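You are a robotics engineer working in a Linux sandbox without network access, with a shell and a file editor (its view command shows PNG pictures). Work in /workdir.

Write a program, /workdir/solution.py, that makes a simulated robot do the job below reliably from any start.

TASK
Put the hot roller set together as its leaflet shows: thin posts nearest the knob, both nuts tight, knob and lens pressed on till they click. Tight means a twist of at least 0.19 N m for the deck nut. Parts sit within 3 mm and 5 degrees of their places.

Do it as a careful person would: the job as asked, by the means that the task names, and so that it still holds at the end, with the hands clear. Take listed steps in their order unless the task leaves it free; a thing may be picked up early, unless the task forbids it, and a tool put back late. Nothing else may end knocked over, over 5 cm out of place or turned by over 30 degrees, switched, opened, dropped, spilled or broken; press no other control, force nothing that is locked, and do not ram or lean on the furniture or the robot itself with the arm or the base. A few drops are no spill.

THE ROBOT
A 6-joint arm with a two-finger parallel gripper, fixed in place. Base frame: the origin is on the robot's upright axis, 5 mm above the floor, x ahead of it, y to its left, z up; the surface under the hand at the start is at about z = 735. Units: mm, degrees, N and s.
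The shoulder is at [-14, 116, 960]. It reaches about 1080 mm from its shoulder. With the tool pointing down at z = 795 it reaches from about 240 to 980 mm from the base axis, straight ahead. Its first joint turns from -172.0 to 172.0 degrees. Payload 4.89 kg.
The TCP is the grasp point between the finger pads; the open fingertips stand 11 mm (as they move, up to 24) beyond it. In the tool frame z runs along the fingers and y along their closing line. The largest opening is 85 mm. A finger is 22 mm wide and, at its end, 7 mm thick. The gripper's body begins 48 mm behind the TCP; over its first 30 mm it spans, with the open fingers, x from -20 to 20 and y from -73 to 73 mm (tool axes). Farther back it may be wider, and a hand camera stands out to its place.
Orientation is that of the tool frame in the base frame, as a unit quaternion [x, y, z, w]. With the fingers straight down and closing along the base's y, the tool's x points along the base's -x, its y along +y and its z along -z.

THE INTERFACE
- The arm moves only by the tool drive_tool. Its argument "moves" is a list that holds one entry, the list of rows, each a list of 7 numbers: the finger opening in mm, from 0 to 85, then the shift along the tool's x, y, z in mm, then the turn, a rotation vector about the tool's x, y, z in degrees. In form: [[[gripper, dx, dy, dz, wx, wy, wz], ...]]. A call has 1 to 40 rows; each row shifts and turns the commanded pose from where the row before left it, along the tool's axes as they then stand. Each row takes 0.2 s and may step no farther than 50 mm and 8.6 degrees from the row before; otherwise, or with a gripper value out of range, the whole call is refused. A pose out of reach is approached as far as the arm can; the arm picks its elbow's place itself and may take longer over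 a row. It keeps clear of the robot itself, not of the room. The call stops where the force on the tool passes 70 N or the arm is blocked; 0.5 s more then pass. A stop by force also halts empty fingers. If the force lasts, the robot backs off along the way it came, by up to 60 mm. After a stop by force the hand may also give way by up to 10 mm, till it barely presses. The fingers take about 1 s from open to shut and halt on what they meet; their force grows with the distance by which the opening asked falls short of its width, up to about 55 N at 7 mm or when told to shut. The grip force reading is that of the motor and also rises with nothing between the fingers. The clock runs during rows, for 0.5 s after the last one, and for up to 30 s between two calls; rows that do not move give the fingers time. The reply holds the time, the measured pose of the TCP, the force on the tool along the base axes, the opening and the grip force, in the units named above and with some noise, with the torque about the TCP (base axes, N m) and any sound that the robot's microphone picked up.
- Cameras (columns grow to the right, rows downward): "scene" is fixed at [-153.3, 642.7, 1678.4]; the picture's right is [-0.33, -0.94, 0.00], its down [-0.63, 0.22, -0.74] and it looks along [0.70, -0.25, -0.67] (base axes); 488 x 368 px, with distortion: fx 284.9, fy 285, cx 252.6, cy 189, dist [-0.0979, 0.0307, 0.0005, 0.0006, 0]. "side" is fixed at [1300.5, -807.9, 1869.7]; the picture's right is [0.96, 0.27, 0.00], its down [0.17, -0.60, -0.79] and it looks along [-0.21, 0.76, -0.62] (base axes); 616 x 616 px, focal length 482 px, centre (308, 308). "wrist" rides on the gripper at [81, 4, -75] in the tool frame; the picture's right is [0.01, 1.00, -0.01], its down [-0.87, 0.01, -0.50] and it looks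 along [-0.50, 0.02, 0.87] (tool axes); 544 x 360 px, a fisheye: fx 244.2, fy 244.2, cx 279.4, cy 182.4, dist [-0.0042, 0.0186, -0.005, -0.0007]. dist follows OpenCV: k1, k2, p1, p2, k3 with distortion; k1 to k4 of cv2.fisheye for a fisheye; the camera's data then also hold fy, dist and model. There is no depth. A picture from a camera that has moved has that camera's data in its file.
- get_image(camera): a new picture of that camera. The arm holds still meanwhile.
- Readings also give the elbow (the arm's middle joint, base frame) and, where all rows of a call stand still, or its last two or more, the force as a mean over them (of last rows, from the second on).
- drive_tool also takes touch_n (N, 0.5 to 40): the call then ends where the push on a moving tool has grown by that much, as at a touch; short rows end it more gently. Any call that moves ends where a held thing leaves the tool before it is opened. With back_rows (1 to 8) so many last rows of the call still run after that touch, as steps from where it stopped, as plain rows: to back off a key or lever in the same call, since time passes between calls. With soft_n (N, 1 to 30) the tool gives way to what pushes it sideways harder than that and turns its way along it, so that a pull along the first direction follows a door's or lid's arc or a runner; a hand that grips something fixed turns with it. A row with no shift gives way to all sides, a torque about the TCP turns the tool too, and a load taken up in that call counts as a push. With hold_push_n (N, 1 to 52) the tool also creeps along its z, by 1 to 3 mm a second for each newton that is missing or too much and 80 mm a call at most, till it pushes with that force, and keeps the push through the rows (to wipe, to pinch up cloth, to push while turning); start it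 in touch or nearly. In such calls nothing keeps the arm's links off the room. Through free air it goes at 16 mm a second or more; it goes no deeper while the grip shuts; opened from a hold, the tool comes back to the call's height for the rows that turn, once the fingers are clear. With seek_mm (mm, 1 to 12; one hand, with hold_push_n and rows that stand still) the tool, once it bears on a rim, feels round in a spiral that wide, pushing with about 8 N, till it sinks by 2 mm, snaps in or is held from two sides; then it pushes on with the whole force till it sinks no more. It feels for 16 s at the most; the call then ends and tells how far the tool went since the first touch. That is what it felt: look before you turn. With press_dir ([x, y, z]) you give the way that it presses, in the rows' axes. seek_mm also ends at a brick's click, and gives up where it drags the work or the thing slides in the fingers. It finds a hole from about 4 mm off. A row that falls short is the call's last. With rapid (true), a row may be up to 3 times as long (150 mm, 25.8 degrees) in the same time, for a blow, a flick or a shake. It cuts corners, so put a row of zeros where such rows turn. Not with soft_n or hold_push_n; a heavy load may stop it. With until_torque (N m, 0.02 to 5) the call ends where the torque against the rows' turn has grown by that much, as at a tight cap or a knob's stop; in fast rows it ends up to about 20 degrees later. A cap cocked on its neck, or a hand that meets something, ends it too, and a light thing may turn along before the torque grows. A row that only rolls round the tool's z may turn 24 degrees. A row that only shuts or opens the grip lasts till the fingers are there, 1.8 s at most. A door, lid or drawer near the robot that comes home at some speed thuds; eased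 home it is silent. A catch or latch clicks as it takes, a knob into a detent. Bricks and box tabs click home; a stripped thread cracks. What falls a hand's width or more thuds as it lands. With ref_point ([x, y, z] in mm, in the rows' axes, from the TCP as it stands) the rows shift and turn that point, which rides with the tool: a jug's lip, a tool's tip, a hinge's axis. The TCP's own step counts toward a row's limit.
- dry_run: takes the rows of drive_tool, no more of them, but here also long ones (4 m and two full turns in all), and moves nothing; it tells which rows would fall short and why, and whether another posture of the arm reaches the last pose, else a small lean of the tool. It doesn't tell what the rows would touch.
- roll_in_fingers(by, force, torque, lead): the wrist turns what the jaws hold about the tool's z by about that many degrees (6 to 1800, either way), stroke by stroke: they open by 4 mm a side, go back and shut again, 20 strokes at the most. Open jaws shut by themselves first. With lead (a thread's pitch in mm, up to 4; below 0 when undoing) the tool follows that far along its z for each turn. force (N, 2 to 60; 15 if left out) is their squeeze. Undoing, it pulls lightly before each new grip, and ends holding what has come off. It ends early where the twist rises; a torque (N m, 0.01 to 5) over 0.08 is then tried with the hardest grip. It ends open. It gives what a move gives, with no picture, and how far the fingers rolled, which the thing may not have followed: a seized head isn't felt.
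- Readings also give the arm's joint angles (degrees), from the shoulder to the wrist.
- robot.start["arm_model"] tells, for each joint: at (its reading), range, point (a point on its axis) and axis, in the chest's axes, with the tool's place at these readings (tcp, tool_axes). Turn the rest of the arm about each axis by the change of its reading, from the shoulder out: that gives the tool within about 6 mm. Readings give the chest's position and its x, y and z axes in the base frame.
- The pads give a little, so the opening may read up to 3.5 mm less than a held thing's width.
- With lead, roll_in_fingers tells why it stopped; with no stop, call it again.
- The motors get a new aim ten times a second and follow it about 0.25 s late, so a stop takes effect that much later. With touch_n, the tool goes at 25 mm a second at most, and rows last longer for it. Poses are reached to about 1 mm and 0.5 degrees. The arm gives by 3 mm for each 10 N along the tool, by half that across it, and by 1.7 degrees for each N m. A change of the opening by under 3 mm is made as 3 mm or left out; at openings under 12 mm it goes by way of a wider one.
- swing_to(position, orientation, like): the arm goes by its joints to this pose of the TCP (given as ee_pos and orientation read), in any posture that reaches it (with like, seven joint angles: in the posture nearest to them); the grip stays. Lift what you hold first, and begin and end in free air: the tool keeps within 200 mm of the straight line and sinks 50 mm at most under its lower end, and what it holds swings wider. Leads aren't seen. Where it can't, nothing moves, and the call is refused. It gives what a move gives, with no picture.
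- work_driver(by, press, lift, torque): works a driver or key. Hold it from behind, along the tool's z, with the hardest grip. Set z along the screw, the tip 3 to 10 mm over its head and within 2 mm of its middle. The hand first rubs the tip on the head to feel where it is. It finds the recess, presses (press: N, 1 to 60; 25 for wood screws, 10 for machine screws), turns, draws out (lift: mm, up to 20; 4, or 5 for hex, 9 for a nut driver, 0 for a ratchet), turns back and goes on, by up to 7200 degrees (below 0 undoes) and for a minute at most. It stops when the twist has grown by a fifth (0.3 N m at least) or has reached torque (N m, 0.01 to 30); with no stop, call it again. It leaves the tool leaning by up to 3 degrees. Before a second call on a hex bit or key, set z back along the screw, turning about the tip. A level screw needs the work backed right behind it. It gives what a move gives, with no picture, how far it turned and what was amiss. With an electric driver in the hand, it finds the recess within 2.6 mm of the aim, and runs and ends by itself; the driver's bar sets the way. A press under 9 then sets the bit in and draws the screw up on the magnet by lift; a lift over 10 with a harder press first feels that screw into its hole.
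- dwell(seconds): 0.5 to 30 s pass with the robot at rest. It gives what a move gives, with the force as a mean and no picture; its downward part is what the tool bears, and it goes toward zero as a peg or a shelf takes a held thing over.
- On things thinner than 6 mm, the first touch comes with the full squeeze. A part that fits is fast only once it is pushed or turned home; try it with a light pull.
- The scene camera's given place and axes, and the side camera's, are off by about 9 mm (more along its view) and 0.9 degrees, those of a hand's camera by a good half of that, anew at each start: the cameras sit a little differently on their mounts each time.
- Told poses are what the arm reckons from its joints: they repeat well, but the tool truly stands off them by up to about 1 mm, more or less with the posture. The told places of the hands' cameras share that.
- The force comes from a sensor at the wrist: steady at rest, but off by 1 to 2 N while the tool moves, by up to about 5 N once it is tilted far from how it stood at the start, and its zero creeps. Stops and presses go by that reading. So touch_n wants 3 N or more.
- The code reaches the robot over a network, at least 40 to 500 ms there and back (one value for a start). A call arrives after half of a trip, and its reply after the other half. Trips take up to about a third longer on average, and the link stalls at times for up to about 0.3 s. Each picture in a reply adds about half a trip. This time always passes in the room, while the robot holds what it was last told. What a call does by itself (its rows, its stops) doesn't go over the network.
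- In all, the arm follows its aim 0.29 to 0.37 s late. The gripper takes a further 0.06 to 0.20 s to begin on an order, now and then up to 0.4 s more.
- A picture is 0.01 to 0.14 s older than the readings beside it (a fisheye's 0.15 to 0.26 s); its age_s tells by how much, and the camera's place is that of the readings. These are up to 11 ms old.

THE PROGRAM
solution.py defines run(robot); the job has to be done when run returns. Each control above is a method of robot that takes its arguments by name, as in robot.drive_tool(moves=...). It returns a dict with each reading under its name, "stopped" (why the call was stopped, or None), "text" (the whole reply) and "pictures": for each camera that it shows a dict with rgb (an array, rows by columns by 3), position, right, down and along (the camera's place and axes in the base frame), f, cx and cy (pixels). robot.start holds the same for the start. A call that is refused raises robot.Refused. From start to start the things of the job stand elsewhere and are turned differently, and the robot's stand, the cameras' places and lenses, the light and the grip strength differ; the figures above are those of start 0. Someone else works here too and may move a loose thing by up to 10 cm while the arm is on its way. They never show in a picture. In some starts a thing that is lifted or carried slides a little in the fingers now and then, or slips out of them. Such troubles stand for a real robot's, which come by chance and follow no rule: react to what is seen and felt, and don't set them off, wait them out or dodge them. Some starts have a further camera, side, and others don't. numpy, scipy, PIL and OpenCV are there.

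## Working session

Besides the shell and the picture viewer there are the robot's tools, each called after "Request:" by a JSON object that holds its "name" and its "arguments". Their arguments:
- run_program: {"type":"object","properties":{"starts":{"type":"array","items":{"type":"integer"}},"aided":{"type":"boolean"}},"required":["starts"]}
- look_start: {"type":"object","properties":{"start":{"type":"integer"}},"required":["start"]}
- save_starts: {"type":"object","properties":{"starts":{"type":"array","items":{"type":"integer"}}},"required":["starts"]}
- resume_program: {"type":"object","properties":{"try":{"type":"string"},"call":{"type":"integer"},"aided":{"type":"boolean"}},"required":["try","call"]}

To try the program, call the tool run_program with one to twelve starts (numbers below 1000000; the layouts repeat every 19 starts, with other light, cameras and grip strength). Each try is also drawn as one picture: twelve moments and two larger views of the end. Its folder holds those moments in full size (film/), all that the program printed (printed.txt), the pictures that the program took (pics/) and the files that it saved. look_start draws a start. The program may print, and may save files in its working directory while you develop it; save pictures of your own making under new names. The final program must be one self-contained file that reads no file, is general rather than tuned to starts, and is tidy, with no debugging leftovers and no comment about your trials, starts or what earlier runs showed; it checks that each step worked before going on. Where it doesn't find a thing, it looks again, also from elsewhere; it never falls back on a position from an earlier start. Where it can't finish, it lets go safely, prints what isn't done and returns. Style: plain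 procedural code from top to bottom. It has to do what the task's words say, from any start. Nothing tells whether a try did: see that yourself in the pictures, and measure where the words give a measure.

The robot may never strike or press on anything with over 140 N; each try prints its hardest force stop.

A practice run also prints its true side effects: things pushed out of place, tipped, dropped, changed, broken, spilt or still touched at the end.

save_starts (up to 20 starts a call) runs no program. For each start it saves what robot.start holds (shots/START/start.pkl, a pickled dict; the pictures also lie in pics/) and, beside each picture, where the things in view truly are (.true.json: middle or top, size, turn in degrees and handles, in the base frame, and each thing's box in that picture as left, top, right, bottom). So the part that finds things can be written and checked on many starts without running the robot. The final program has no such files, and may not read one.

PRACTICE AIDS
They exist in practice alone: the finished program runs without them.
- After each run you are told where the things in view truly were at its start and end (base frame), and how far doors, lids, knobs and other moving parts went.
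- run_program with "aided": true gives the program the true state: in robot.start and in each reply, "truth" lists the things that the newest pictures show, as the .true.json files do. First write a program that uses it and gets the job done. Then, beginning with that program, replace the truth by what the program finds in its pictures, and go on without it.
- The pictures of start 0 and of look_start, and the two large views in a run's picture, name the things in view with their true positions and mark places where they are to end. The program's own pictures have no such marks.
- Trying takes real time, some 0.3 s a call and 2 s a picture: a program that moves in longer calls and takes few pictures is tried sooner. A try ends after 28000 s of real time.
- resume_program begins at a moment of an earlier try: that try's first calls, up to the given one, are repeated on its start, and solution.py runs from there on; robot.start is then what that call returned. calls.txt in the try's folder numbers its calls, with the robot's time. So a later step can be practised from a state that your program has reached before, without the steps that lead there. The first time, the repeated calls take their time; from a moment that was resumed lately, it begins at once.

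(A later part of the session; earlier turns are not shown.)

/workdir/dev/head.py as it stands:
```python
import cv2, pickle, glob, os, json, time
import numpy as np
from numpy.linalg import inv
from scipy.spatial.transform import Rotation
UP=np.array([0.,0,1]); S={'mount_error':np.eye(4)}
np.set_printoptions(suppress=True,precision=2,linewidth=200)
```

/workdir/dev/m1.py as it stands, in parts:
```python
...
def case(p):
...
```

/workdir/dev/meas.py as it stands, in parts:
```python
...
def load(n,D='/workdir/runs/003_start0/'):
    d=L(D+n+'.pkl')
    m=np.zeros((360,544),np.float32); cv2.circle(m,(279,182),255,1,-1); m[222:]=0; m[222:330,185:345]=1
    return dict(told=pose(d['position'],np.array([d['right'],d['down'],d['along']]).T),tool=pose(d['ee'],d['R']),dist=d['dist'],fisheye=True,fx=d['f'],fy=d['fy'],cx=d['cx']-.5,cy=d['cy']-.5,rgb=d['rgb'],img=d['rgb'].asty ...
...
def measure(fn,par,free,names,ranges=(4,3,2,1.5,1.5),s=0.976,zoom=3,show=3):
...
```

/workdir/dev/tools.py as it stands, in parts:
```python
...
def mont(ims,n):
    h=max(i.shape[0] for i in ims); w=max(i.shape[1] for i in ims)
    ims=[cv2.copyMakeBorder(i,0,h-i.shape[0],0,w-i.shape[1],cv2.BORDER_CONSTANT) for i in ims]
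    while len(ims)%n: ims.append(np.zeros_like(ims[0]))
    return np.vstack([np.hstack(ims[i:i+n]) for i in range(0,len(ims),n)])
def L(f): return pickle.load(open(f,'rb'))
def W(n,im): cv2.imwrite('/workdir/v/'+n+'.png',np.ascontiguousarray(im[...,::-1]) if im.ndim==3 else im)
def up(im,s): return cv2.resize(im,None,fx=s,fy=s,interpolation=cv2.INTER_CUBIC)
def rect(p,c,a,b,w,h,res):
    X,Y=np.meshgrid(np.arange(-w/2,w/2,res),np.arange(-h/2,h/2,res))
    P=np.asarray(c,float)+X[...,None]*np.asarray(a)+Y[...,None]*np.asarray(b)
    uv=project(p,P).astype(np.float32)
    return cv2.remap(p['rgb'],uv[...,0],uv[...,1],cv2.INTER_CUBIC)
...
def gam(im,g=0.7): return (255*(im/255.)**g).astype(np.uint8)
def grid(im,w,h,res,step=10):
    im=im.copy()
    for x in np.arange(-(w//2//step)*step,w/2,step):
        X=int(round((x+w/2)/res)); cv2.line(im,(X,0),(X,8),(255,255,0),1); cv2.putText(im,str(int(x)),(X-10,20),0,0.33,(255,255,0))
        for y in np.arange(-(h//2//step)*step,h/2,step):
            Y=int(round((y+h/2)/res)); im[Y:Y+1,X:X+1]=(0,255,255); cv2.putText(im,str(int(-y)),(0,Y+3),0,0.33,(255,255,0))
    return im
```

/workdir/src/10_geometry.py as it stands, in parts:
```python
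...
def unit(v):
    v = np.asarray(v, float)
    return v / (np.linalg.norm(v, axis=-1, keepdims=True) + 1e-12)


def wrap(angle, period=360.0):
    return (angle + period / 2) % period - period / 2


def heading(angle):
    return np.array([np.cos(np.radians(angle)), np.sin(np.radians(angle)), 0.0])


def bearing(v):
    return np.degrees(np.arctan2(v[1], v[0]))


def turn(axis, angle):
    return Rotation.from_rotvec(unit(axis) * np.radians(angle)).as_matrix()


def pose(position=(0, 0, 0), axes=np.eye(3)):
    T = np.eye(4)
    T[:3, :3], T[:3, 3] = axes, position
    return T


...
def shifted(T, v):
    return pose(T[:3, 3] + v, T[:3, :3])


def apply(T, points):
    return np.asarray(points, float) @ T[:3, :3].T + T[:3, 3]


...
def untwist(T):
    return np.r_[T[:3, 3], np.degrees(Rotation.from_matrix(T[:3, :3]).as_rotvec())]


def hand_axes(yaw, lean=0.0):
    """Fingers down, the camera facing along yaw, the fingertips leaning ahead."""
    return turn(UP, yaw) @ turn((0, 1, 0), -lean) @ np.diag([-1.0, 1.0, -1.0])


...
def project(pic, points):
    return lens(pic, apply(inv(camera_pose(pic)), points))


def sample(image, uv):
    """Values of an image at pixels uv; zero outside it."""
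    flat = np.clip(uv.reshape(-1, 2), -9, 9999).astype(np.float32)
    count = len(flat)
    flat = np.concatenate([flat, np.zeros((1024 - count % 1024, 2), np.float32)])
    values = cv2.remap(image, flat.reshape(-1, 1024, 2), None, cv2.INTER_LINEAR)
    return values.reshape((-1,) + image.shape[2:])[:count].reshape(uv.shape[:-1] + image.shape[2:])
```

View /workdir/v/a.png

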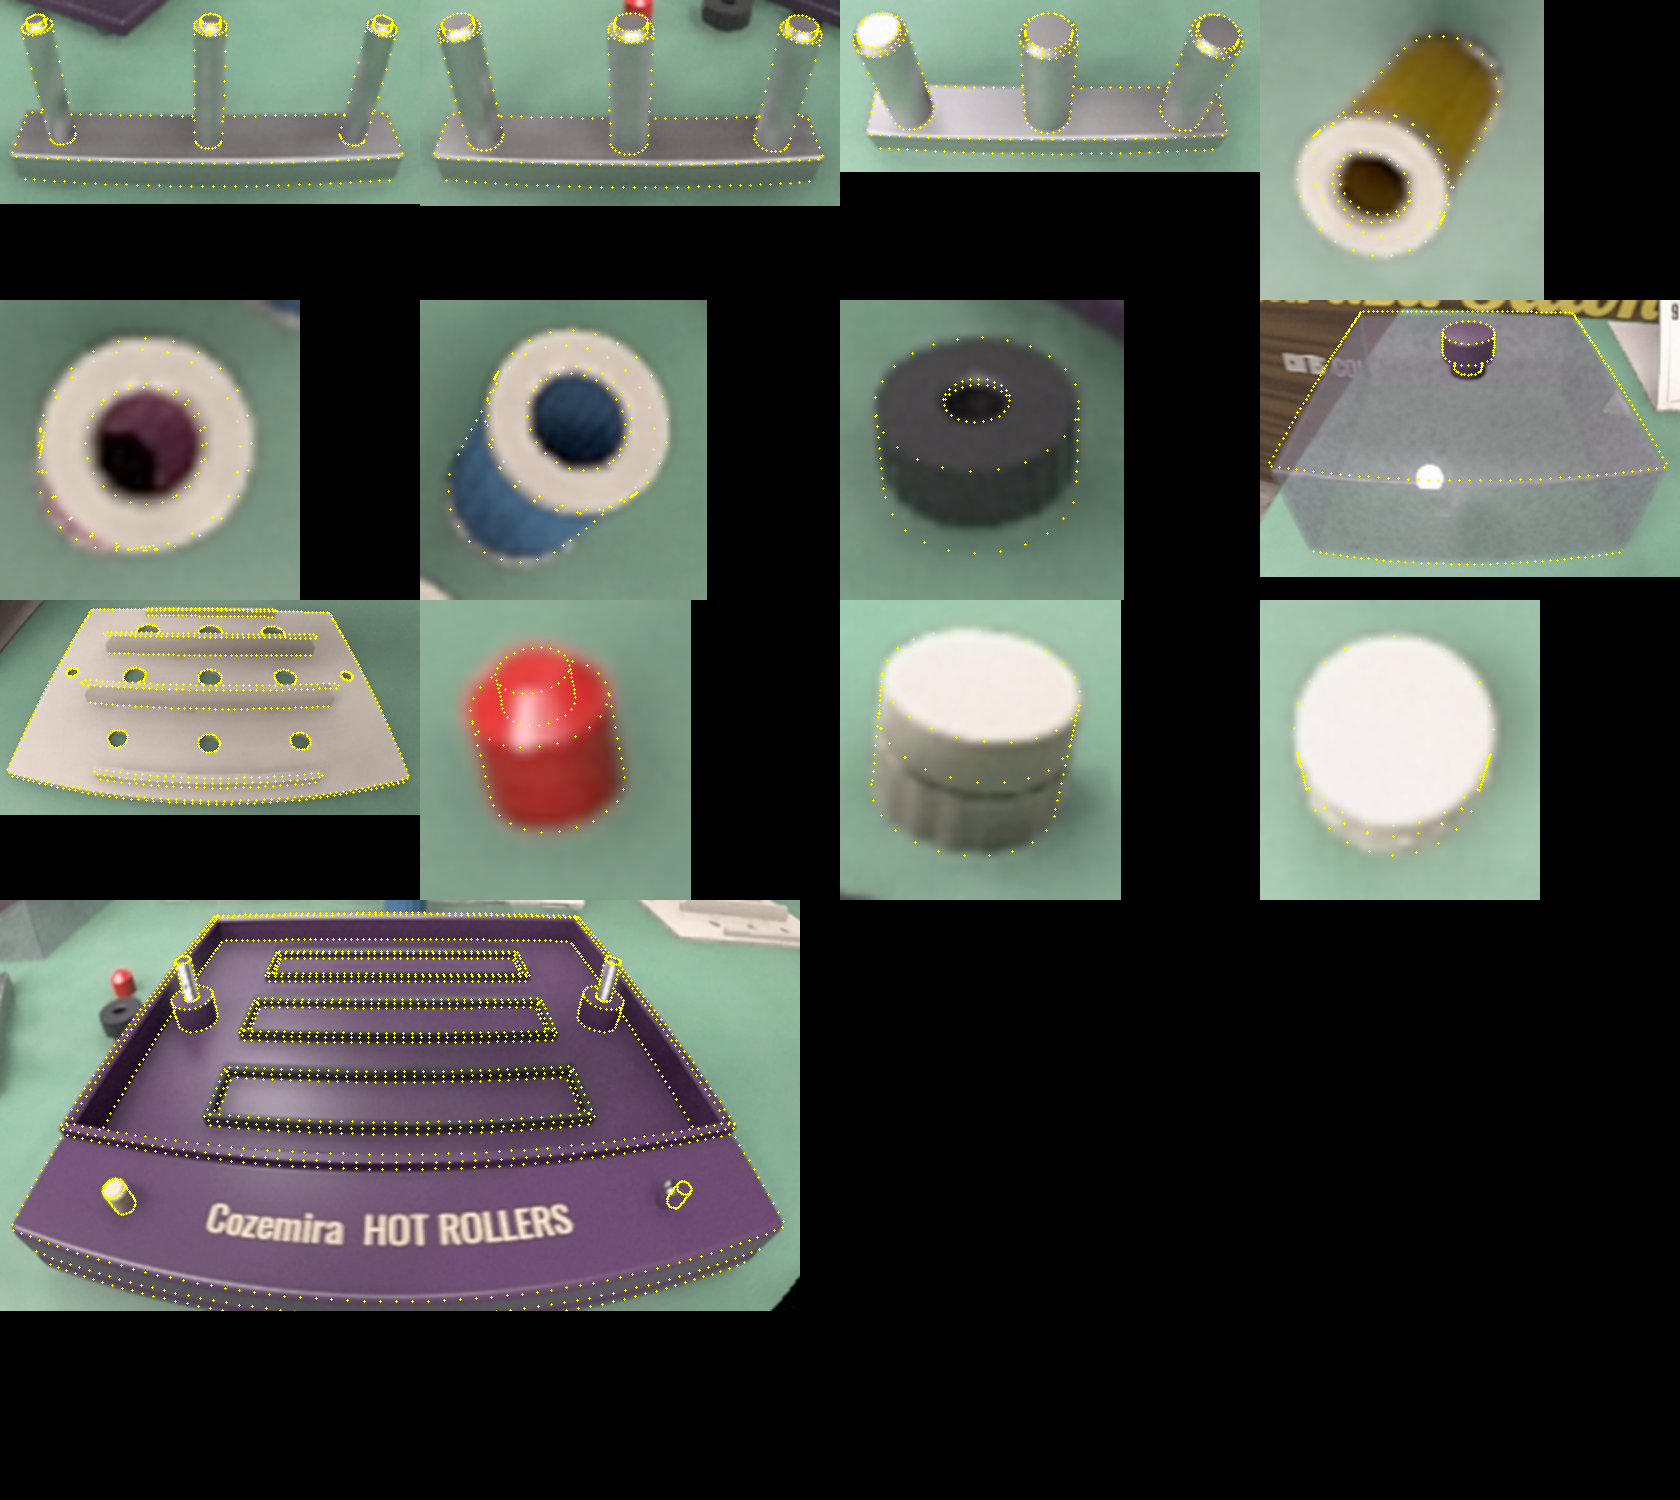

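```bash
cd /workdir; python3 - <<'E'
exec(open('/workdir/dev/meas.py').read())
par=dict(X=661.78,Y=272.28,Z=735,A=-44.67,kx=81,ky=-118,kr=3,kh=38,Lg=28.6)
par,out=measure(lambda p:[('cyl',p['kx'],p['ky'],p['kr'],p['Lg'],p['kh'],'btv')],par,['kx','ky','kr','kh'],['c9','c5','c1','c7','c0','c2','c3','c6','c8',load('p2','/workdir/runs/002_start0/'),load('p1','/workdir/runs/002_start0/')],ranges=(2,1.5,1,1),zoom=400,show=4,s=.974)
ims=[]
for n,w in (('c0',85.2),('g40',40.4),('g25',25.2),('g0',0)):
    pic=load(n); im=up(gam(pic['rgb'],.5),3)
    tip=11+np.sqrt(57.5**2-(37-(85.4-w)/2)**2)-44
    for sg in(-1,1):
        for poly in ([(11,w/2,tip-37.5),(11,w/2,tip),(11,w/2+7,tip),(11,w/2+7,tip-37.5)],[(-11,w/2,tip-37.5),(-11,w/2,tip),(11,w/2,tip)],[(8,w/2+7,tip),(8,w/2+14,tip-18),(8,w/2+31,tip-48)]):
            uv=(project(pic,apply(pic['tool'],np.array(poly)*[1,sg,1]))+.5)*3-.5
            cv2.polylines(im,[np.round(uv).astype(np.int32)],False,(255,255,0),1)
    ims.append(im[600:,240:1080] if w>80 else im[600:,420:1260])
W('a',mont([mont(out,4),mont(ims[:2],2),mont(ims[2:],2)],1))
E
```

```text
{'X': 661.78, 'Y': 272.28, 'Z': 735.0, 'A': -44.67, 'kx': 80.37, 'ky': -117.9, 'kr': 2.29, 'kh': 38.4, 'Lg': 28.6} 339 0.4719491189447322
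```

View /workdir/v/a.png

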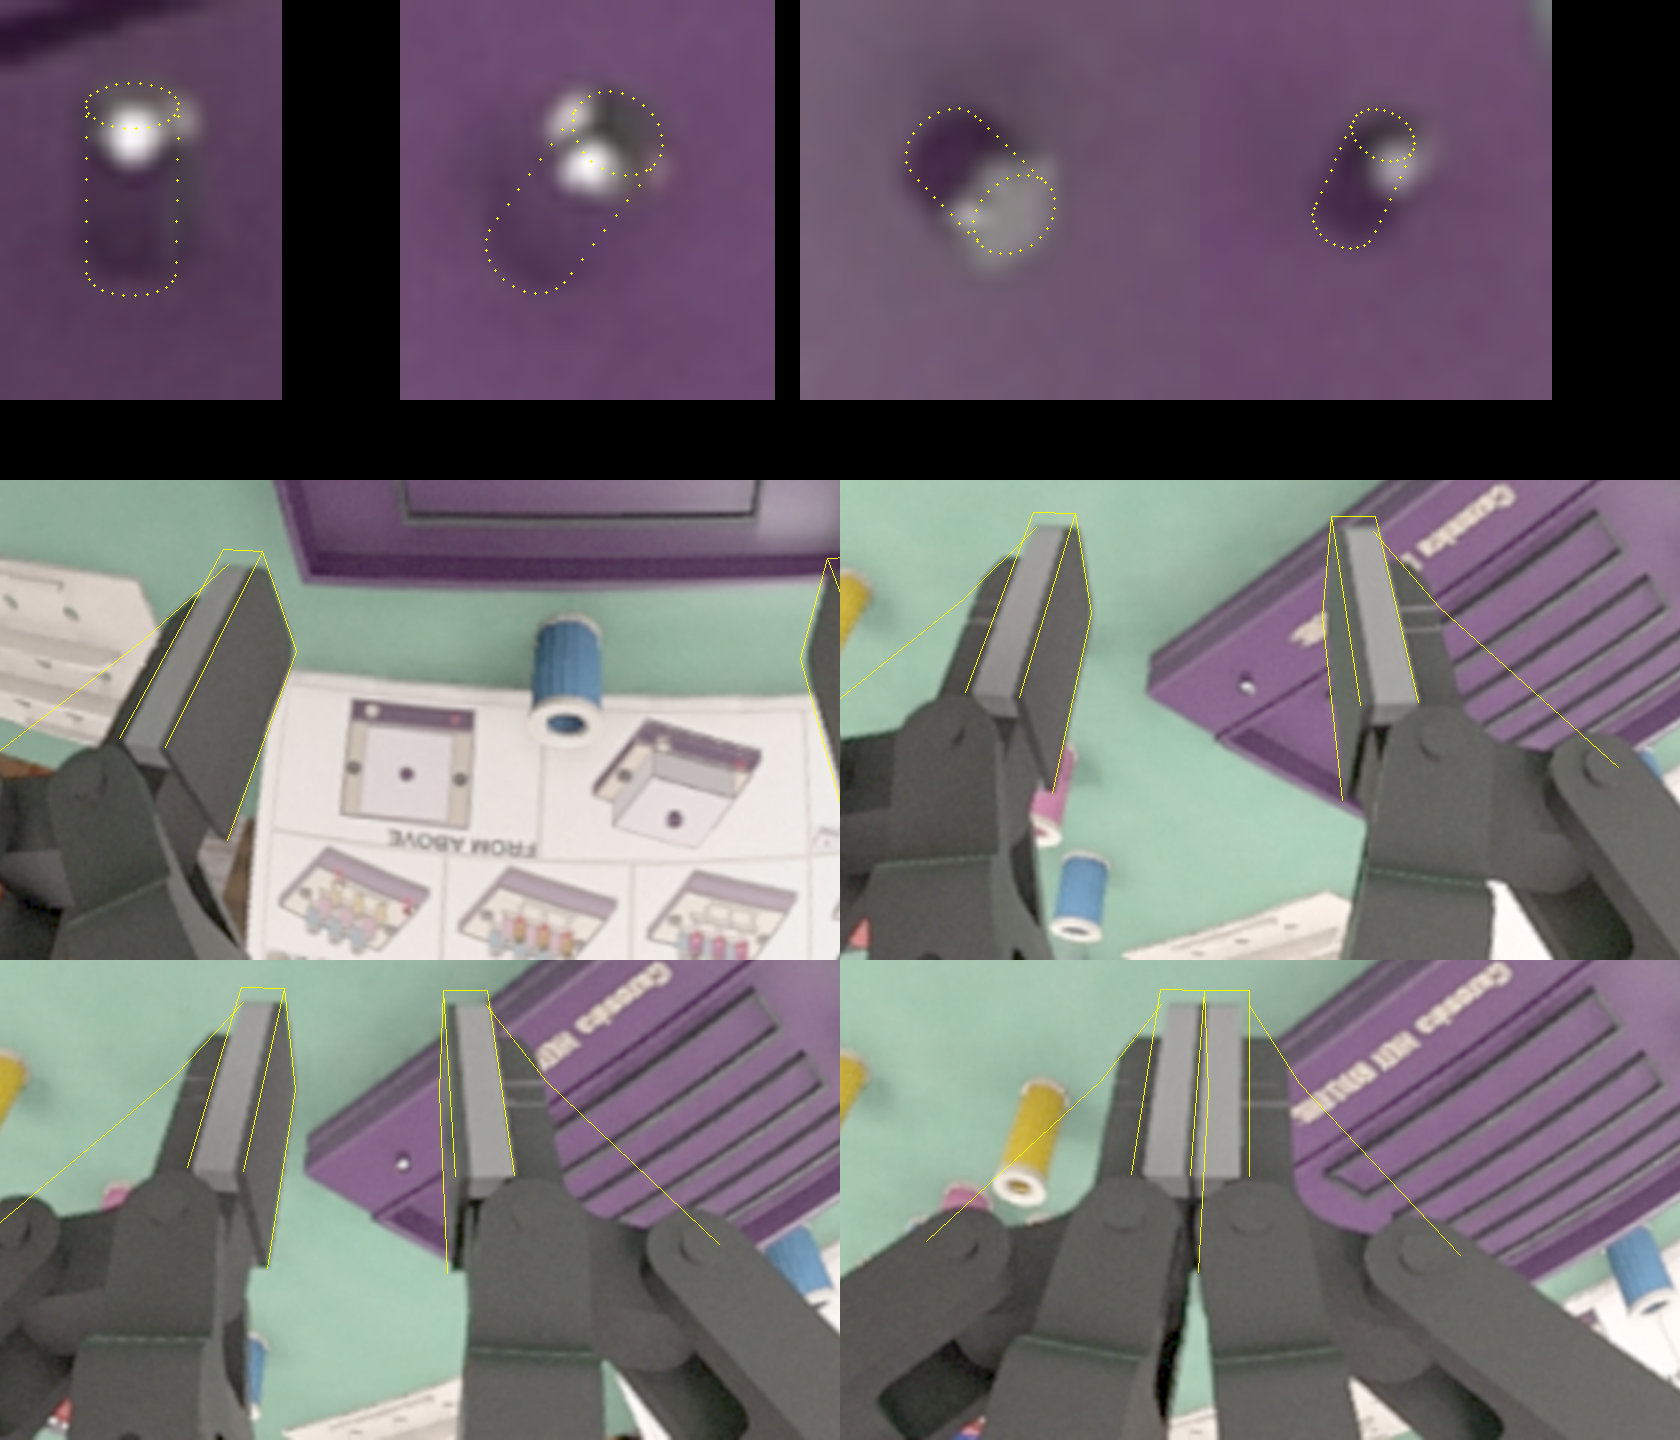

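```bash
cd /workdir; ls runs/003_start0/film; python3 - <<'E'
exec(open('/workdir/dev/meas.py').read())
import tools
ims=[]
for s in range(20):
    d=L(f'/workdir/shots/{s}/start.pkl')
    for c in ('side',):
        p=d['pictures'][c]; e=np.array(d['ee_pos']); v=e-p['position']; r=np.linalg.norm(v)/p['f']
        ims.append((r/abs(unit(v)[1]),s,tools.grid(gam(tools.rect(p,e+[-30,0,100],[1,0,0],[0,0,-1],300,300,.72)),300,300,.72,20)))
ims.sort(key=lambda t:t[0]); W('b',mont([i[2] for i in ims[:4]],4))
E
```

```text
00_0s.png
01_11s.png
02_31s.png
03_42s.png
04_53s.png
05_64s.png
06_85s.png
07_98s.png
08_111s.png
09_125s.png
10_148s.png
11_158s.png
```

View /workdir/v/b.png

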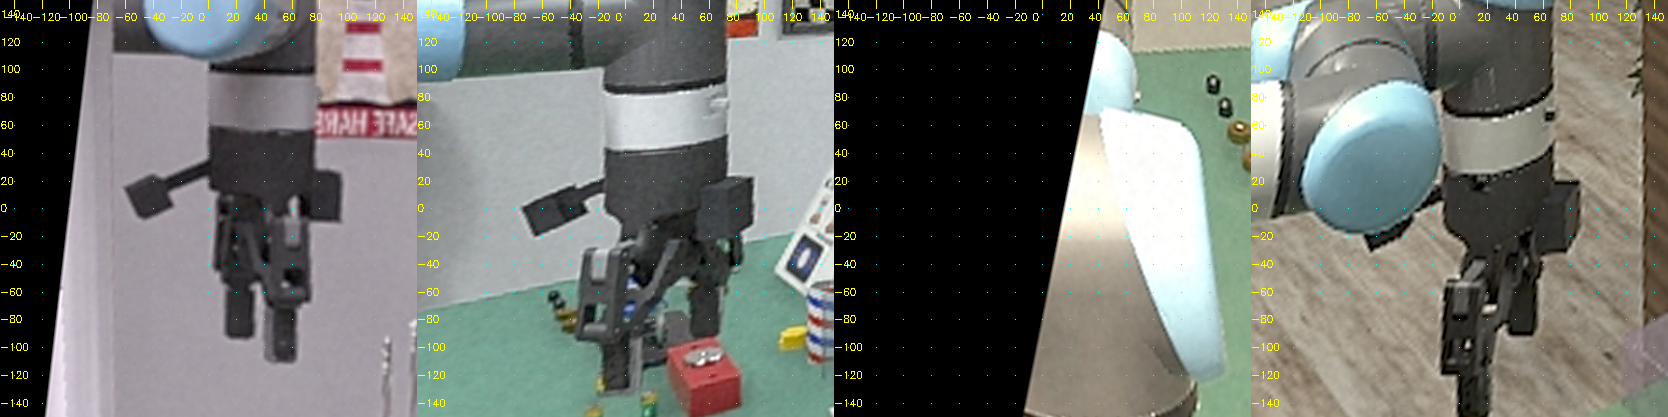

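```bash
cd /workdir; cat > src/00_head.py <<'E'
"""Puts the hot roller set together in the order of its leaflet.

The hand camera surveys the table and is calibrated on the case. Each part is
then found anew, picked, measured in the fingers, set in by touch and checked.
Lengths are in mm, angles in degrees; poses are 4 x 4 matrices.
"""
import cv2
import numpy as np
from numpy.linalg import inv
from scipy.spatial.transform import Rotation

UP = np.array([0.0, 0.0, 1.0])
ROUGH_TABLE_Z = 740.0

S = {}  # all that is known about the robot and the table in this run
E
cat > src/30_arm.py <<'E'


# ------------------------------------------------------------ arm and hand

def read_arm_model(model):
    """Link lengths and joint limits from the robot's own description."""
    point, axis = np.array(model["point"]), np.array(model["axis"])
    across = axis[1]
    level = lambda v: np.linalg.norm(v - (v @ across) * across)
    wrist = point[6] + ((point[5] - point[6]) @ axis[6]) * axis[6]
    S["links"] = (level(point[3] - point[1]), level(point[4] - point[3]), (wrist - point[0]) @ across,
                  level(wrist - point[4]), np.linalg.norm(model["tcp"] - wrist))
    S["shoulder"] = point[0] + S["robot"].start["chest position"]
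    S["limits"] = np.delete(np.array(model["range"]), 2, 0) + [3, -3]
    S["limits"][2, 0] = 12
    S["limits"][4] = 25, 155


def solve_arm(T):
    """Joint angles for tool poses, and the places of the elbow and the wrist's joints."""
    upper, fore, side, link, reach = S["links"]
    x, z = T[..., :3, 0], T[..., :3, 2]
    wrist = T[..., :3, 3] - reach * z - S["shoulder"]
    radius = np.maximum(np.hypot(wrist[..., 0], wrist[..., 1]), side + 1)
    swing = np.arctan2(wrist[..., 1], wrist[..., 0]) - np.arcsin(side / radius)
    out = np.stack([np.cos(swing), np.sin(swing), 0 * swing], -1)
    left = np.cross(UP, out)
    ahead = unit(np.cross(z, left))
    dot = lambda a, b: (a * b).sum(-1)
    far, high = dot(wrist - link * ahead, out), (wrist - link * ahead)[..., 2]
    elbow = np.arccos(np.clip((far ** 2 + high ** 2 - upper ** 2 - fore ** 2) / (2 * upper * fore), -1, 1))
    lift = np.arctan2(far, high) - np.arctan2(fore * np.sin(elbow), upper + fore * np.cos(elbow))
    pitch = lift + elbow + np.arctan2(ahead[..., 2], dot(ahead, out))
    roll = np.arctan2(dot(x, np.cross(ahead, z)), -dot(x, ahead))
    angles = np.degrees(np.stack([swing, lift, elbow, pitch, np.arccos(dot(z, left)), roll], -1))
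    knee = upper * (np.sin(lift)[..., None] * out + np.cos(lift)[..., None] * UP)
    places = np.stack([knee, wrist - link * ahead - side * left, wrist - link * ahead, wrist], -2)
    return angles, places + S["shoulder"]


def reachable(T):
    angles, places = solve_arm(T)
    inside = ((angles >= S["limits"][:, 0]) & (angles <= S["limits"][:, 1])).all(-1)
    return inside & (np.linalg.norm((places[..., 1, :] - S["shoulder"])[..., :2], axis=-1) > 150)


def tip_depth(opening):
    """How far the fingertips stand beyond the TCP; they swing forward as they shut."""
    return np.sqrt(57.5 ** 2 - (opening / 2 - 5.7) ** 2) - 33.0


def hand_balls(opening):
    """Balls (x, y, z, radius) in the tool frame that fill the gripper and its camera."""
    half, tip = opening / 2, tip_depth(opening)
    finger = [(x, half + 3.7, tip - h, 3.9) for x in (-7.3, 0, 7.3) for h in (3.9, 9, 15, 22, 29, 35)]
    finger += [(x, half + y, tip - h, 5.0) for x in (-3, 3)
               for y, h in ((8.5, 13), (10, 19), (13, 25), (17, 31), (21, 37))]
    finger += [(x, half + 8, tip - 45, 7.5) for x in (-12, 0, 12)]
    for t in np.linspace(0, 1, 4):
        finger += [(x, (half + 24) * (1 - t) + 59 * t, (tip - 50) * (1 - t) - 75 * t, 9.0) for x in (-6, 6)]
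    finger += [(x, 0.5 * half + 14, -56, 10.0) for x in (-10, 10)] + [(0, 38, -85, 18.0)]
    body = [(0, 0, z, 43.0) for z in (-108, -135, -160, -185, -210)]
    body += [(-47, y, z, 19.0) for y in (-20, 0, 20) for z in (-92, -108)]
    eye = S["mount"][:3, 3]
    body += [(eye[0] + 7, eye[1] + y, eye[2] - 14, 20.0) for y in (-12, 12)] + [(55, 0, -108, 14.0)]
    finger = np.array(finger)
    return np.vstack([finger, finger * [1, -1, 1, 1], body])


def finger_blocks(opening):
    """Corners of blocks in the tool frame that hide the view of the hand camera."""
    half, tip = opening / 2, tip_depth(opening)
    spans = ((11.5, -0.3, 7.5, 0.5, 38), (8.5, 0, 14.5, 8, 45), (20.5, 0, 15, 37, 70), (15, 0, 34, 42, 70),
             (15, 20, 62 - half / 2, 55, 85))
    return [np.array([(x, side * (half + y), tip - h) for x in (-wide, wide) for y in (y0, y1) for h in (h0, h1)])
            for wide, y0, y1, h0, h1 in spans for side in (-1, 1)]
E
cat > dev/survey_run.py <<'E'

def note(reply):
    S["tool"] = pose(reply["ee_pos"], Rotation.from_quat(reply["orientation"]).as_matrix())
    S["opening"] = reply["opening"]
    return reply

def segment(A, B):
    D = B[:3, :3] @ A[:3, :3].T
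    spin = np.degrees(np.arctan2(D[1, 0] - D[0, 1], D[0, 0] + D[1, 1]))
    for spin in (spin, spin - np.copysign(360, spin)):
        rest = Rotation.from_matrix(A[:3, :3].T @ turn(UP, -spin) @ B[:3, :3]).as_rotvec()
        rows = max(np.linalg.norm(B[:3, 3] - A[:3, 3]) / 48, (abs(spin) + np.degrees(np.linalg.norm(rest))) / 8.4)
        for count in range(1, 200):
            edge = np.minimum(np.arange(count), np.arange(count)[::-1])
            steps = np.minimum(0.25 + 0.4 * edge, 1.0)
            if steps.sum() >= rows:
                break
        path = np.array([pose(A[:3, 3] + t * (B[:3, 3] - A[:3, 3]), turn(UP, t * spin) @ A[:3, :3] @ Rotation.from_rotvec(t * rest).as_matrix()) for t in np.cumsum(steps) / steps.sum()])
        if reachable(path).all(): return list(path)

def go(B):
    path = segment(S['aim'], B)
    if path is None: print('unreachable', B[:3,3]); return False
    rows = []
    for T in path + [B]:
        rows.append([85.0] + [float(v) for v in untwist(inv(S['aim']) @ T)]); S['aim'] = T
    while rows:
        r = note(S['robot'].drive_tool(moves=[rows[:40]])); rows = rows[40:]
        if r['stopped']: print(r['stopped'])
    return True

def picture(d, on_hand):
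    pic = dict(told=pose(d['position'],np.array([d['right'],d['down'],d['along']]).T),dist=d.get('dist',np.zeros(4)),fisheye=d.get('model')=='fisheye',fx=d['f'],fy=d.get('fy',d['f']),cx=d['cx']-.5,cy=d['cy']-.5,rgb=d['rgb'])
    if on_hand: pic['tool']=S['tool']
    return pic

def rough_case(pics):
    X,Y=np.meshgrid(np.arange(-100,1200,8.),np.arange(-1000,1100,8.)); P=np.stack([X,Y,0*X+765],-1)
    tot=0; n=0
    for pic in pics:
        f=cv2.GaussianBlur(pic['rgb'].astype(np.float32),(0,0),0.8)
        m=np.clip(((np.minimum(f[...,0],f[...,2])-f[...,1])/(f.sum(-1)+30)-0.04)/0.04,0,1)
        uv=project(pic,P); tot=tot+sample(m,uv); n=n+sample(np.ones_like(m),uv)
    sc=cv2.blur(tot/np.maximum(n,1),(27,27)); i=np.unravel_index(sc.argmax(),sc.shape)
    return P[i],sc[i]

def run(robot):
    S.update(robot=robot,mount_error=np.eye(4)); note(robot.start); S['aim']=S['tool']
    read_arm_model(robot.start['arm_model'])
    S['mount']=inv(S['tool'])@picture(robot.start['pictures']['wrist'],True)['told']
    c,sc=rough_case([picture(robot.start['pictures']['scene'],False)])
    out=[]
    def shot(tag):
        r=robot.get_image(camera='wrist'); out.append(dict(tag=tag,data=dict(r['pictures']['wrist']),tool=S['tool'],opening=S['opening'],aim=S['aim']))
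    go(shifted(S['aim'],UP*max(0,1075-S['aim'][2,3])))
    b=bearing(c-S['shoulder']); sg=1 if wrap(bearing(S['aim'][:3,3]-S['shoulder'])-b)>0 else -1
    for r,a in [(480,42),(480,14),(480,-14),(480,-42),(770,-33),(770,-11),(770,11),(770,33)]:
        p=S['shoulder']+r*heading(b+sg*a); p[2]=1075
        go(pose(p,hand_axes(b+sg*a))); shot('survey')
    c,sc=rough_case([dict(picture(o['data'],False)) for o in out]); b=bearing(c-S['shoulder'])
    go(pose(c-heading(b)*60+UP*230,hand_axes(b)))
    for yaw,lean in [(b,28),(b+70,-15),(b+140,10),(b-20,-22),(b-95,15)]:
        R=hand_axes(yaw,lean); eye=c-heading(b)*20-215*(R@unit([-.3,0,.95]))
        go(pose(eye-R@S['mount'][:3,3],R)); shot('cal')
    pickle.dump(out,open('survey.pkl','wb'))
E
(cat src/00_head.py; echo "import pickle"; cat src/10_geometry.py src/30_arm.py dev/survey_run.py) > solution.py
python3 - <<'E'
exec(open('/workdir/solution.py').read())
import json,types
for s in range(20):
    d=pickle.load(open(f'/workdir/shots/{s}/start.pkl','rb'))
    S.update(robot=types.SimpleNamespace(start=d),mount_error=np.eye(4)); note(d); read_arm_model(d['arm_model'])
    t=[t for t in json.load(open(f'/workdir/shots/{s}/pics/000_scene.true.json'))['things'] if t['name']=='roller case'][0]
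    c,sc=rough_case([picture(d['pictures']['scene'],False)])
    print(s,np.round(c-t['centre']),round(sc,2),np.round(S['links'],1),np.round(solve_arm(S['tool'])[0]-np.delete(d['joint angles'],2),1))
E
```

```text
0 [14. -9.  6.] 0.82 [425.  392.  134.  100.  242.1] [ 0.  -0.   0.  -0.1  0.   0. ]
1 [ 3. 49. -4.] 0.91 [425.  392.  134.  100.  242.1] [ 0.   0.  -0.  -0.  -0.  -0.1]
2 [ 4. 30.  7.] 0.88 [425.  392.  134.  100.  242.1] [-0. -0. -0. -0.  0. -0.]
3 [-10.  20.  -3.] 0.85 [425.  392.  134.  100.  242.1] [ 0. -0. -0. -0.  0.  0.]
4 [-11.  13.  -5.] 0.95 [425. 392. 134. 100. 242.] [ 0.  -0.   0.   0.   0.  -0.1]
5 [ 47. -13.  -5.] 0.83 [425.  392.1 134.  100.  242. ] [-0. -0.  0. -0.  0. -0.]
6 [ 21. -24.   7.] 0.84 [425. 392. 134. 100. 242.] [ 0.  -0.1  0.   0.   0.  -0. ]
7 [ 30. -46.   4.] 0.91 [425.  392.  134.  100.  242.1] [-0.  -0.   0.1  0.1  0.   0.1]
8 [-11. -24.   4.] 0.8 [425.  391.9 134.  100.1 242.1] [-0.   0.   0.   0.1  0.  -0. ]
9 [-26.   5.  -1.] 0.75 [425.  392.  134.1 100.  242. ] [-0.  -0.1  0.   0.   0.  -0. ]
10 [-18.  21.   7.] 0.87 [425.  392.  134.  100.  242.1] [-0. -0.  0.  0. -0. -0.]
11 [-35.  24.  -4.] 0.84 [425.  392.  134.  100.  242.1] [ 0.   0.1 -0.1 -0.1 -0.  -0.1]
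12 [22. 21.  3.] 0.95 [425.  392.  134.  100.  242.1] [-0.  0. -0.  0.  0. -0.]
13 [-22. -15.  -6.] 0.85 [425. 392. 134. 100. 242.] [ 0.   0.1 -0.  -0.1  0.   0. ]
14 [24.  4. -3.] 0.83 [425.  392.  134.  100.  242.1] [0.  0.  0.  0.1 0.  0. ]
15 [31. -8. -5.] 0.34 [425. 392. 134. 100. 242.] [ 0.  -0.1  0.1  0.   0.   0. ]
16 [ 7. 46. -2.] 0.87 [425.  392.  134.  100.  242.1] [ 0.1 -0.1 -0.   0.   0.   0.1]
17 [-5. 16.  1.] 0.87 [425.  391.9 134.  100.  242. ] [ 0.   0.1 -0.   0.   0.   0. ]
18 [23. 25. -7.] 0.82 [425.  392.  134.  100.  242.1] [ 0.1  0.   0.  -0.   0.1 -0. ]
19 [14. -9.  6.] 0.77 [425. 392. 134. 100. 242.] [-0.  -0.  -0.1 -0.1  0.  -0. ]
```

Request:
{"name": "run_program", "arguments": {"starts": [0,1,2,5,9,10], "aided": true}}

```text
start 0: the program ran to its end; ended at 49 s after 28 calls; force stops 0; side effects: none; picture: runs/005_start0/film.png
truly, at the start (base frame, mm): roller case middle [646.0, 257.0, 759.0], turned -45.0 degrees; thin post heater middle [398.0, 243.0, 766.0], turned 74.0 degrees; small hot roller middle [622.0, -54.0, 763.0], turned 115.0 degrees; small hot roller middle [809.0, -113.0, 763.0], turned 76.0 degrees; small hot roller middle [631.0, 46.0, 763.0], turned 60.0 degrees; medium post heater middle [468.0, 447.0, 766.0], turned 83.0 degrees; medium hot roller middle [469.0, 45.0, 763.0], turned 85.0 degrees; medium hot roller middle [715.0, -14.0, 763.0], turned 11.0 degrees; medium hot roller middle [739.0, 28.0, 763.0], turned -63.0 degrees; thick post heater middle [210.0, 350.0, 766.0], turned 114.0 degrees; large hot roller middle [773.0, 376.0, 763.0], turned -165.0 degrees; large hot roller middle [882.0, 24.0, 763.0], turned 118.0 degrees; large hot roller middle [757.0, -49.0,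 763.0], turned -156.0 degrees; roller deck middle [1063.0, 167.0, 745.0], turned -47.0 degrees; roller lid middle [511.0, 658.0, 779.0], turned -42.0 degrees; deck nut middle [556.0, 384.0, 742.0], turned 26.0 degrees
truly, at the end (base frame, mm): roller case middle [646.0, 257.0, 759.0], turned -45.0 degrees; thin post heater middle [398.0, 243.0, 766.0], turned 74.0 degrees; small hot roller middle [622.0, -54.0, 763.0], turned 115.0 degrees; small hot roller middle [809.0, -113.0, 763.0], turned 76.0 degrees; small hot roller middle [631.0, 46.0, 763.0], turned 60.0 degrees; medium post heater middle [468.0, 447.0, 766.0], turned 83.0 degrees; medium hot roller middle [469.0, 45.0, 763.0], turned 85.0 degrees; medium hot roller middle [715.0, -14.0, 763.0], turned 11.0 degrees; medium hot roller middle [739.0, 28.0, 763.0], turned -63.0 degrees; thick post heater middle [210.0, 350.0, 766.0], turned 114.0 degrees; large hot roller middle [773.0, 376.0, 763.0], turned -165.0 degrees; large hot roller middle [882.0, 24.0, 763.0], turned 118.0 degrees; large hot roller middle [757.0, -49.0, 763.0], turned -156.0 degrees; roller deck middle [1063.0, 167.0, 745.0], turned -47.0 degrees; roller lid middle [511.0, 658.0, 779.0], turned -42.0 degrees; deck nut middle [556.0, 384.0, 742.0], turned 26.0 degrees

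start 1: the program ran to its end; ended at 58 s after 28 calls; force stops 0; side effects: none; picture: runs/005_start1/film.png
truly, at the start (base frame, mm): roller case middle [697.0, 399.0, 769.0], turned -50.0 degrees; thin post heater middle [436.0, 562.0, 776.0], turned 134.0 degrees; small hot roller middle [460.0, 335.0, 773.0], turned 139.0 degrees; small hot roller middle [854.0, 123.0, 773.0], turned 159.0 degrees; small hot roller middle [755.0, 12.0, 773.0], turned 105.0 degrees; medium post heater middle [411.0, 466.0, 776.0], turned -70.0 degrees; medium hot roller middle [776.0, 137.0, 773.0], turned -176.0 degrees; medium hot roller middle [666.0, -22.0, 773.0], turned -114.0 degrees; medium hot roller middle [786.0, 181.0, 773.0], turned 15.0 degrees; thick post heater middle [363.0, 395.0, 776.0], turned 110.0 degrees; large hot roller middle [1006.0, 30.0, 773.0], turned -12.0 degrees; large hot roller middle [666.0, 178.0, 773.0], turned 62.0 degrees; large hot roller middle [589.0, 113.0, 773.0], turned -67.0 degrees; roller deck middle [981.0, 221.0, 754.0], turned -48.0 degrees; roller lid middle [495.0, 716.0, 791.0], turned -107.0 degrees; deck nut middle [272.0, 517.0, 750.0], turned 104.0 degrees
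truly, at the end (base frame, mm): roller case middle [697.0, 399.0, 769.0], turned -50.0 degrees; thin post heater middle [436.0, 562.0, 776.0], turned 134.0 degrees; small hot roller middle [460.0, 335.0, 773.0], turned 139.0 degrees; small hot roller middle [854.0, 123.0, 773.0], turned 159.0 degrees; small hot roller middle [755.0, 12.0, 773.0], turned 105.0 degrees; medium post heater middle [411.0, 466.0, 776.0], turned -70.0 degrees; medium hot roller middle [776.0, 137.0, 773.0], turned -176.0 degrees; medium hot roller middle [666.0, -22.0, 773.0], turned -114.0 degrees; medium hot roller middle [786.0, 181.0, 773.0], turned 15.0 degrees; thick post heater middle [363.0, 395.0, 776.0], turned 110.0 degrees; large hot roller middle [1006.0, 30.0, 773.0], turned -12.0 degrees; large hot roller middle [666.0, 178.0, 773.0], turned 62.0 degrees; large hot roller middle [589.0, 113.0, 773.0], turned -67.0 degrees; roller deck middle [981.0, 221.0, 754.0], turned -48.0 degrees; roller lid middle [495.0, 716.0, 791.0], turned -107.0 degrees; deck nut middle [272.0, 517.0, 750.0], turned 104.0 degrees

start 2: the program ran to its end; ended at 50 s after 28 calls; force stops 0; side effects: none; picture: runs/005_start2/film.png
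truly, at the start (base frame, mm): roller case middle [424.0, 442.0, 758.0], turned -122.0 degrees; thin post heater middle [217.0, 529.0, 765.0], turned -47.0 degrees; small hot roller middle [711.0, 13.0, 762.0], turned -55.0 degrees; small hot roller middle [590.0, 563.0, 762.0], turned -80.0 degrees; small hot roller middle [531.0, 191.0, 762.0], turned 113.0 degrees; medium post heater middle [212.0, 610.0, 765.0], turned -48.0 degrees; medium hot roller middle [368.0, 274.0, 762.0], turned 147.0 degrees; medium hot roller middle [694.0, 479.0, 762.0], turned 174.0 degrees; medium hot roller middle [632.0, 172.0, 762.0], turned 150.0 degrees; thick post heater middle [273.0, 633.0, 765.0], turned -31.0 degrees; large hot roller middle [780.0, 125.0, 762.0], turned -40.0 degrees; large hot roller middle [589.0, 297.0, 762.0], turned -59.0 degrees; large hot roller middle [515.0, 48.0, 762.0], turned -23.0 degrees; roller deck middle [763.0, 301.0, 744.0], turned 50.0 degrees; roller lid middle [344.0, 813.0, 779.0], turned -25.0 degrees; deck nut middle [112.0, 649.0, 741.0], turned 20.0 degrees
truly, at the end (base frame, mm): roller case middle [424.0, 442.0, 758.0], turned -122.0 degrees; thin post heater middle [217.0, 529.0, 765.0], turned -47.0 degrees; small hot roller middle [711.0, 13.0, 762.0], turned -55.0 degrees; small hot roller middle [590.0, 563.0, 762.0], turned -80.0 degrees; small hot roller middle [531.0, 191.0, 762.0], turned 113.0 degrees; medium post heater middle [212.0, 610.0, 765.0], turned -48.0 degrees; medium hot roller middle [368.0, 274.0, 762.0], turned 147.0 degrees; medium hot roller middle [694.0, 479.0, 762.0], turned 174.0 degrees; medium hot roller middle [632.0, 172.0, 762.0], turned 150.0 degrees; thick post heater middle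 [273.0, 633.0, 765.0], turned -31.0 degrees; large hot roller middle [780.0, 125.0, 762.0], turned -40.0 degrees; large hot roller middle [589.0, 297.0, 762.0], turned -59.0 degrees; large hot roller middle [515.0, 48.0, 762.0], turned -23.0 degrees; roller deck middle [763.0, 301.0, 744.0], turned 50.0 degrees; roller lid middle [344.0, 813.0, 779.0], turned -25.0 degrees; deck nut middle [112.0, 649.0, 741.0], turned 20.0 degrees

start 5: the program ran to its end; ended at 55 s after 28 calls; force stops 0; side effects: none; picture: runs/005_start5/film.png
truly, at the start (base frame, mm): roller case middle [525.0, 445.0, 770.0], turned -40.0 degrees; thin post heater middle [375.0, 636.0, 777.0], turned -49.0 degrees; small hot roller middle [749.0, 406.0, 774.0], turned -78.0 degrees; small hot roller middle [720.0, 213.0, 774.0], turned 96.0 degrees; small hot roller middle [526.0, 90.0, 774.0], turned -4.0 degrees; medium post heater middle [379.0, 735.0, 777.0], turned 149.0 degrees; medium hot roller middle [708.0, 313.0, 774.0], turned -43.0 degrees; medium hot roller middle [646.0, 284.0, 774.0], turned 18.0 degrees; medium hot roller middle [688.0, 62.0, 774.0], turned 107.0 degrees; thick post heater middle [322.0, 548.0, 777.0], turned 145.0 degrees; large hot roller middle [840.0, 106.0, 774.0], turned 98.0 degrees; large hot roller middle [593.0, 188.0, 774.0], turned -75.0 degrees; large hot roller middle [390.0, 330.0, 774.0], turned 131.0 degrees; roller deck middle [951.0, 365.0, 757.0], turned 43.0 degrees; roller lid middle [450.0, 833.0, 790.0], turned -116.0 degrees; deck nut middle [254.0, 389.0, 754.0], turned -157.0 degrees
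truly, at the end (base frame, mm): roller case middle [525.0, 445.0, 770.0], turned -40.0 degrees; thin post heater middle [375.0, 636.0, 777.0], turned -49.0 degrees; small hot roller middle [749.0, 406.0, 774.0], turned -78.0 degrees; small hot roller middle [720.0, 213.0, 774.0], turned 96.0 degrees; small hot roller middle [526.0, 90.0, 774.0], turned -4.0 degrees; medium post heater middle [379.0, 735.0, 777.0], turned 149.0 degrees; medium hot roller middle [708.0, 313.0, 774.0], turned -43.0 degrees; medium hot roller middle [646.0, 284.0, 774.0], turned 18.0 degrees; medium hot roller middle [688.0, 62.0, 774.0], turned 107.0 degrees; thick post heater middle [322.0, 548.0, 777.0], turned 145.0 degrees; large hot roller middle [840.0, 106.0, 774.0], turned 98.0 degrees; large hot roller middle [593.0, 188.0, 774.0], turned -75.0 degrees; large hot roller middle [390.0, 330.0, 774.0], turned 131.0 degrees; roller deck middle [951.0, 365.0, 757.0], turned 43.0 degrees; roller lid middle [450.0, 833.0, 790.0], turned -116.0 degrees; deck nut middle [254.0, 389.0, 754.0], turned -157.0 degrees

start 9: the program ran to its end; ended at 54 s after 28 calls; force stops 0; side effects: none; picture: runs/005_start9/film.png
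truly, at the start (base frame, mm): roller case middle [758.0, -245.0, 766.0], turned 173.0 degrees; thin post heater middle [600.0, 37.0, 773.0], turned -169.0 degrees; small hot roller middle [616.0, -399.0, 770.0], turned -13.0 degrees; small hot roller middle [570.0, -701.0, 770.0], turned 153.0 degrees; small hot roller middle [636.0, -468.0, 770.0], turned 94.0 degrees; medium post heater middle [756.0, 3.0, 773.0], turned 85.0 degrees; medium hot roller middle [519.0, -430.0, 770.0], turned 23.0 degrees; medium hot roller middle [653.0, -636.0, 770.0], turned 96.0 degrees; medium hot roller middle [579.0, -654.0, 770.0], turned -35.0 degrees; thick post heater middle [691.0, -16.0, 773.0], turned -103.0 degrees; large hot roller middle [449.0, -322.0, 770.0], turned -32.0 degrees; large hot roller middle [464.0, -264.0, 770.0], turned 57.0 degrees; large hot roller middle [444.0, -479.0, 770.0], turned -167.0 degrees; roller deck middle [820.0, -661.0, 753.0], turned -98.0 degrees; roller lid middle [969.0, 19.0, 786.0], turned -75.0 degrees; deck nut middle [807.0, 92.0, 750.0], turned -135.0 degrees
truly, at the end (base frame, mm): roller case middle [758.0, -245.0, 766.0], turned 173.0 degrees; thin post heater middle [600.0, 37.0, 773.0], turned -169.0 degrees; small hot roller middle [616.0, -399.0, 770.0], turned -13.0 degrees; small hot roller middle [570.0, -701.0, 770.0], turned 153.0 degrees; small hot roller middle [636.0, -468.0, 770.0], turned 94.0 degrees; medium post heater middle [756.0, 3.0, 773.0], turned 85.0 degrees; medium hot roller middle [519.0, -430.0, 770.0], turned 23.0 degrees; medium hot roller middle [653.0, -636.0, 770.0], turned 96.0 degrees; medium hot roller middle [579.0, -654.0, 770.0], turned -35.0 degrees; thick post heater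 middle [691.0, -16.0, 773.0], turned -103.0 degrees; large hot roller middle [449.0, -322.0, 770.0], turned -32.0 degrees; large hot roller middle [464.0, -264.0, 770.0], turned 57.0 degrees; large hot roller middle [444.0, -479.0, 770.0], turned -167.0 degrees; roller deck middle [820.0, -661.0, 753.0], turned -98.0 degrees; roller lid middle [969.0, 19.0, 786.0], turned -75.0 degrees; deck nut middle [807.0, 92.0, 750.0], turned -135.0 degrees

start 10: the program ran to its end; ended at 45 s after 27 calls; force stops 0; side effects: none; picture: runs/005_start10/film.png
truly, at the start (base frame, mm): roller case middle [678.0, 491.0, 758.0], turned -62.0 degrees; thin post heater middle [439.0, 596.0, 764.0], turned 126.0 degrees; small hot roller middle [558.0, 248.0, 761.0], turned 57.0 degrees; small hot roller middle [537.0, 400.0, 761.0], turned -141.0 degrees; small hot roller middle [790.0, 60.0, 761.0], turned -32.0 degrees; medium post heater middle [563.0, 695.0, 764.0], turned -33.0 degrees; medium hot roller middle [792.0, 356.0, 761.0], turned -1.0 degrees; medium hot roller middle [505.0, 305.0, 761.0], turned -111.0 degrees; medium hot roller middle [739.0, 252.0, 761.0], turned 129.0 degrees; thick post heater middle [471.0, 652.0, 764.0], turned 116.0 degrees; large hot roller middle [728.0, 204.0, 761.0], turned -143.0 degrees; large hot roller middle [861.0, 252.0, 761.0], turned 121.0 degrees; large hot roller middle [820.0, 131.0, 761.0], turned 105.0 degrees; roller deck middle [1002.0, 286.0, 744.0], turned -44.0 degrees; roller lid middle [639.0, 855.0, 778.0], turned 17.0 degrees; deck nut middle [395.0, 740.0, 741.0], turned 92.0 degrees
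truly, at the end (base frame, mm): roller case middle [678.0, 491.0, 758.0], turned -62.0 degrees; thin post heater middle [439.0, 596.0, 764.0], turned 126.0 degrees; small hot roller middle [558.0, 248.0, 761.0], turned 57.0 degrees; small hot roller middle [537.0, 400.0, 761.0], turned -141.0 degrees; small hot roller middle [790.0, 60.0, 761.0], turned -32.0 degrees; medium post heater middle [563.0, 695.0, 764.0], turned -33.0 degrees; medium hot roller middle [792.0, 356.0, 761.0], turned -1.0 degrees; medium hot roller middle [505.0, 305.0, 761.0], turned -111.0 degrees; medium hot roller middle [739.0, 252.0, 761.0], turned 129.0 degrees; thick post heater middle [471.0, 652.0, 764.0], turned 116.0 degrees; large hot roller middle [728.0, 204.0, 761.0], turned -143.0 degrees; large hot roller middle [861.0, 252.0, 761.0], turned 121.0 degrees; large hot roller middle [820.0, 131.0, 761.0], turned 105.0 degrees; roller deck middle [1002.0, 286.0, 744.0], turned -44.0 degrees; roller lid middle [639.0, 855.0, 778.0], turned 17.0 degrees; deck nut middle [395.0, 740.0, 741.0], turned 92.0 degrees
unreachable [716.70307421 482.13817419 876.22966387]
```

```bash
cd /workdir; ls -d --full-time runs/*
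```

```text
drwxr-xr-x 4 agent agent 4096 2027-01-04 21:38:52.448579046 +0000 runs/002_start0
drwxr-xr-x 4 agent agent 4096 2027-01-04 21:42:48.256568972 +0000 runs/003_start0
drwxr-xr-x 4 agent agent 4096 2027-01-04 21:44:51.040563726 +0000 runs/004_start0
drwxr-xr-x 4 agent agent 4096 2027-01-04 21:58:01.460529959 +0000 runs/005_start0
drwxr-xr-x 4 agent agent 4096 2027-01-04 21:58:23.820529004 +0000 runs/005_start1
drwxr-xr-x 4 agent agent 4096 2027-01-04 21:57:56.564530168 +0000 runs/005_start10
drwxr-xr-x 4 agent agent 4096 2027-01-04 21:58:04.600529825 +0000 runs/005_start2
drwxr-xr-x 4 agent agent 4096 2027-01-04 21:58:25.056528951 +0000 runs/005_start5
drwxr-xr-x 4 agent agent 4096 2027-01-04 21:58:04.384529834 +0000 runs/005_start9
```

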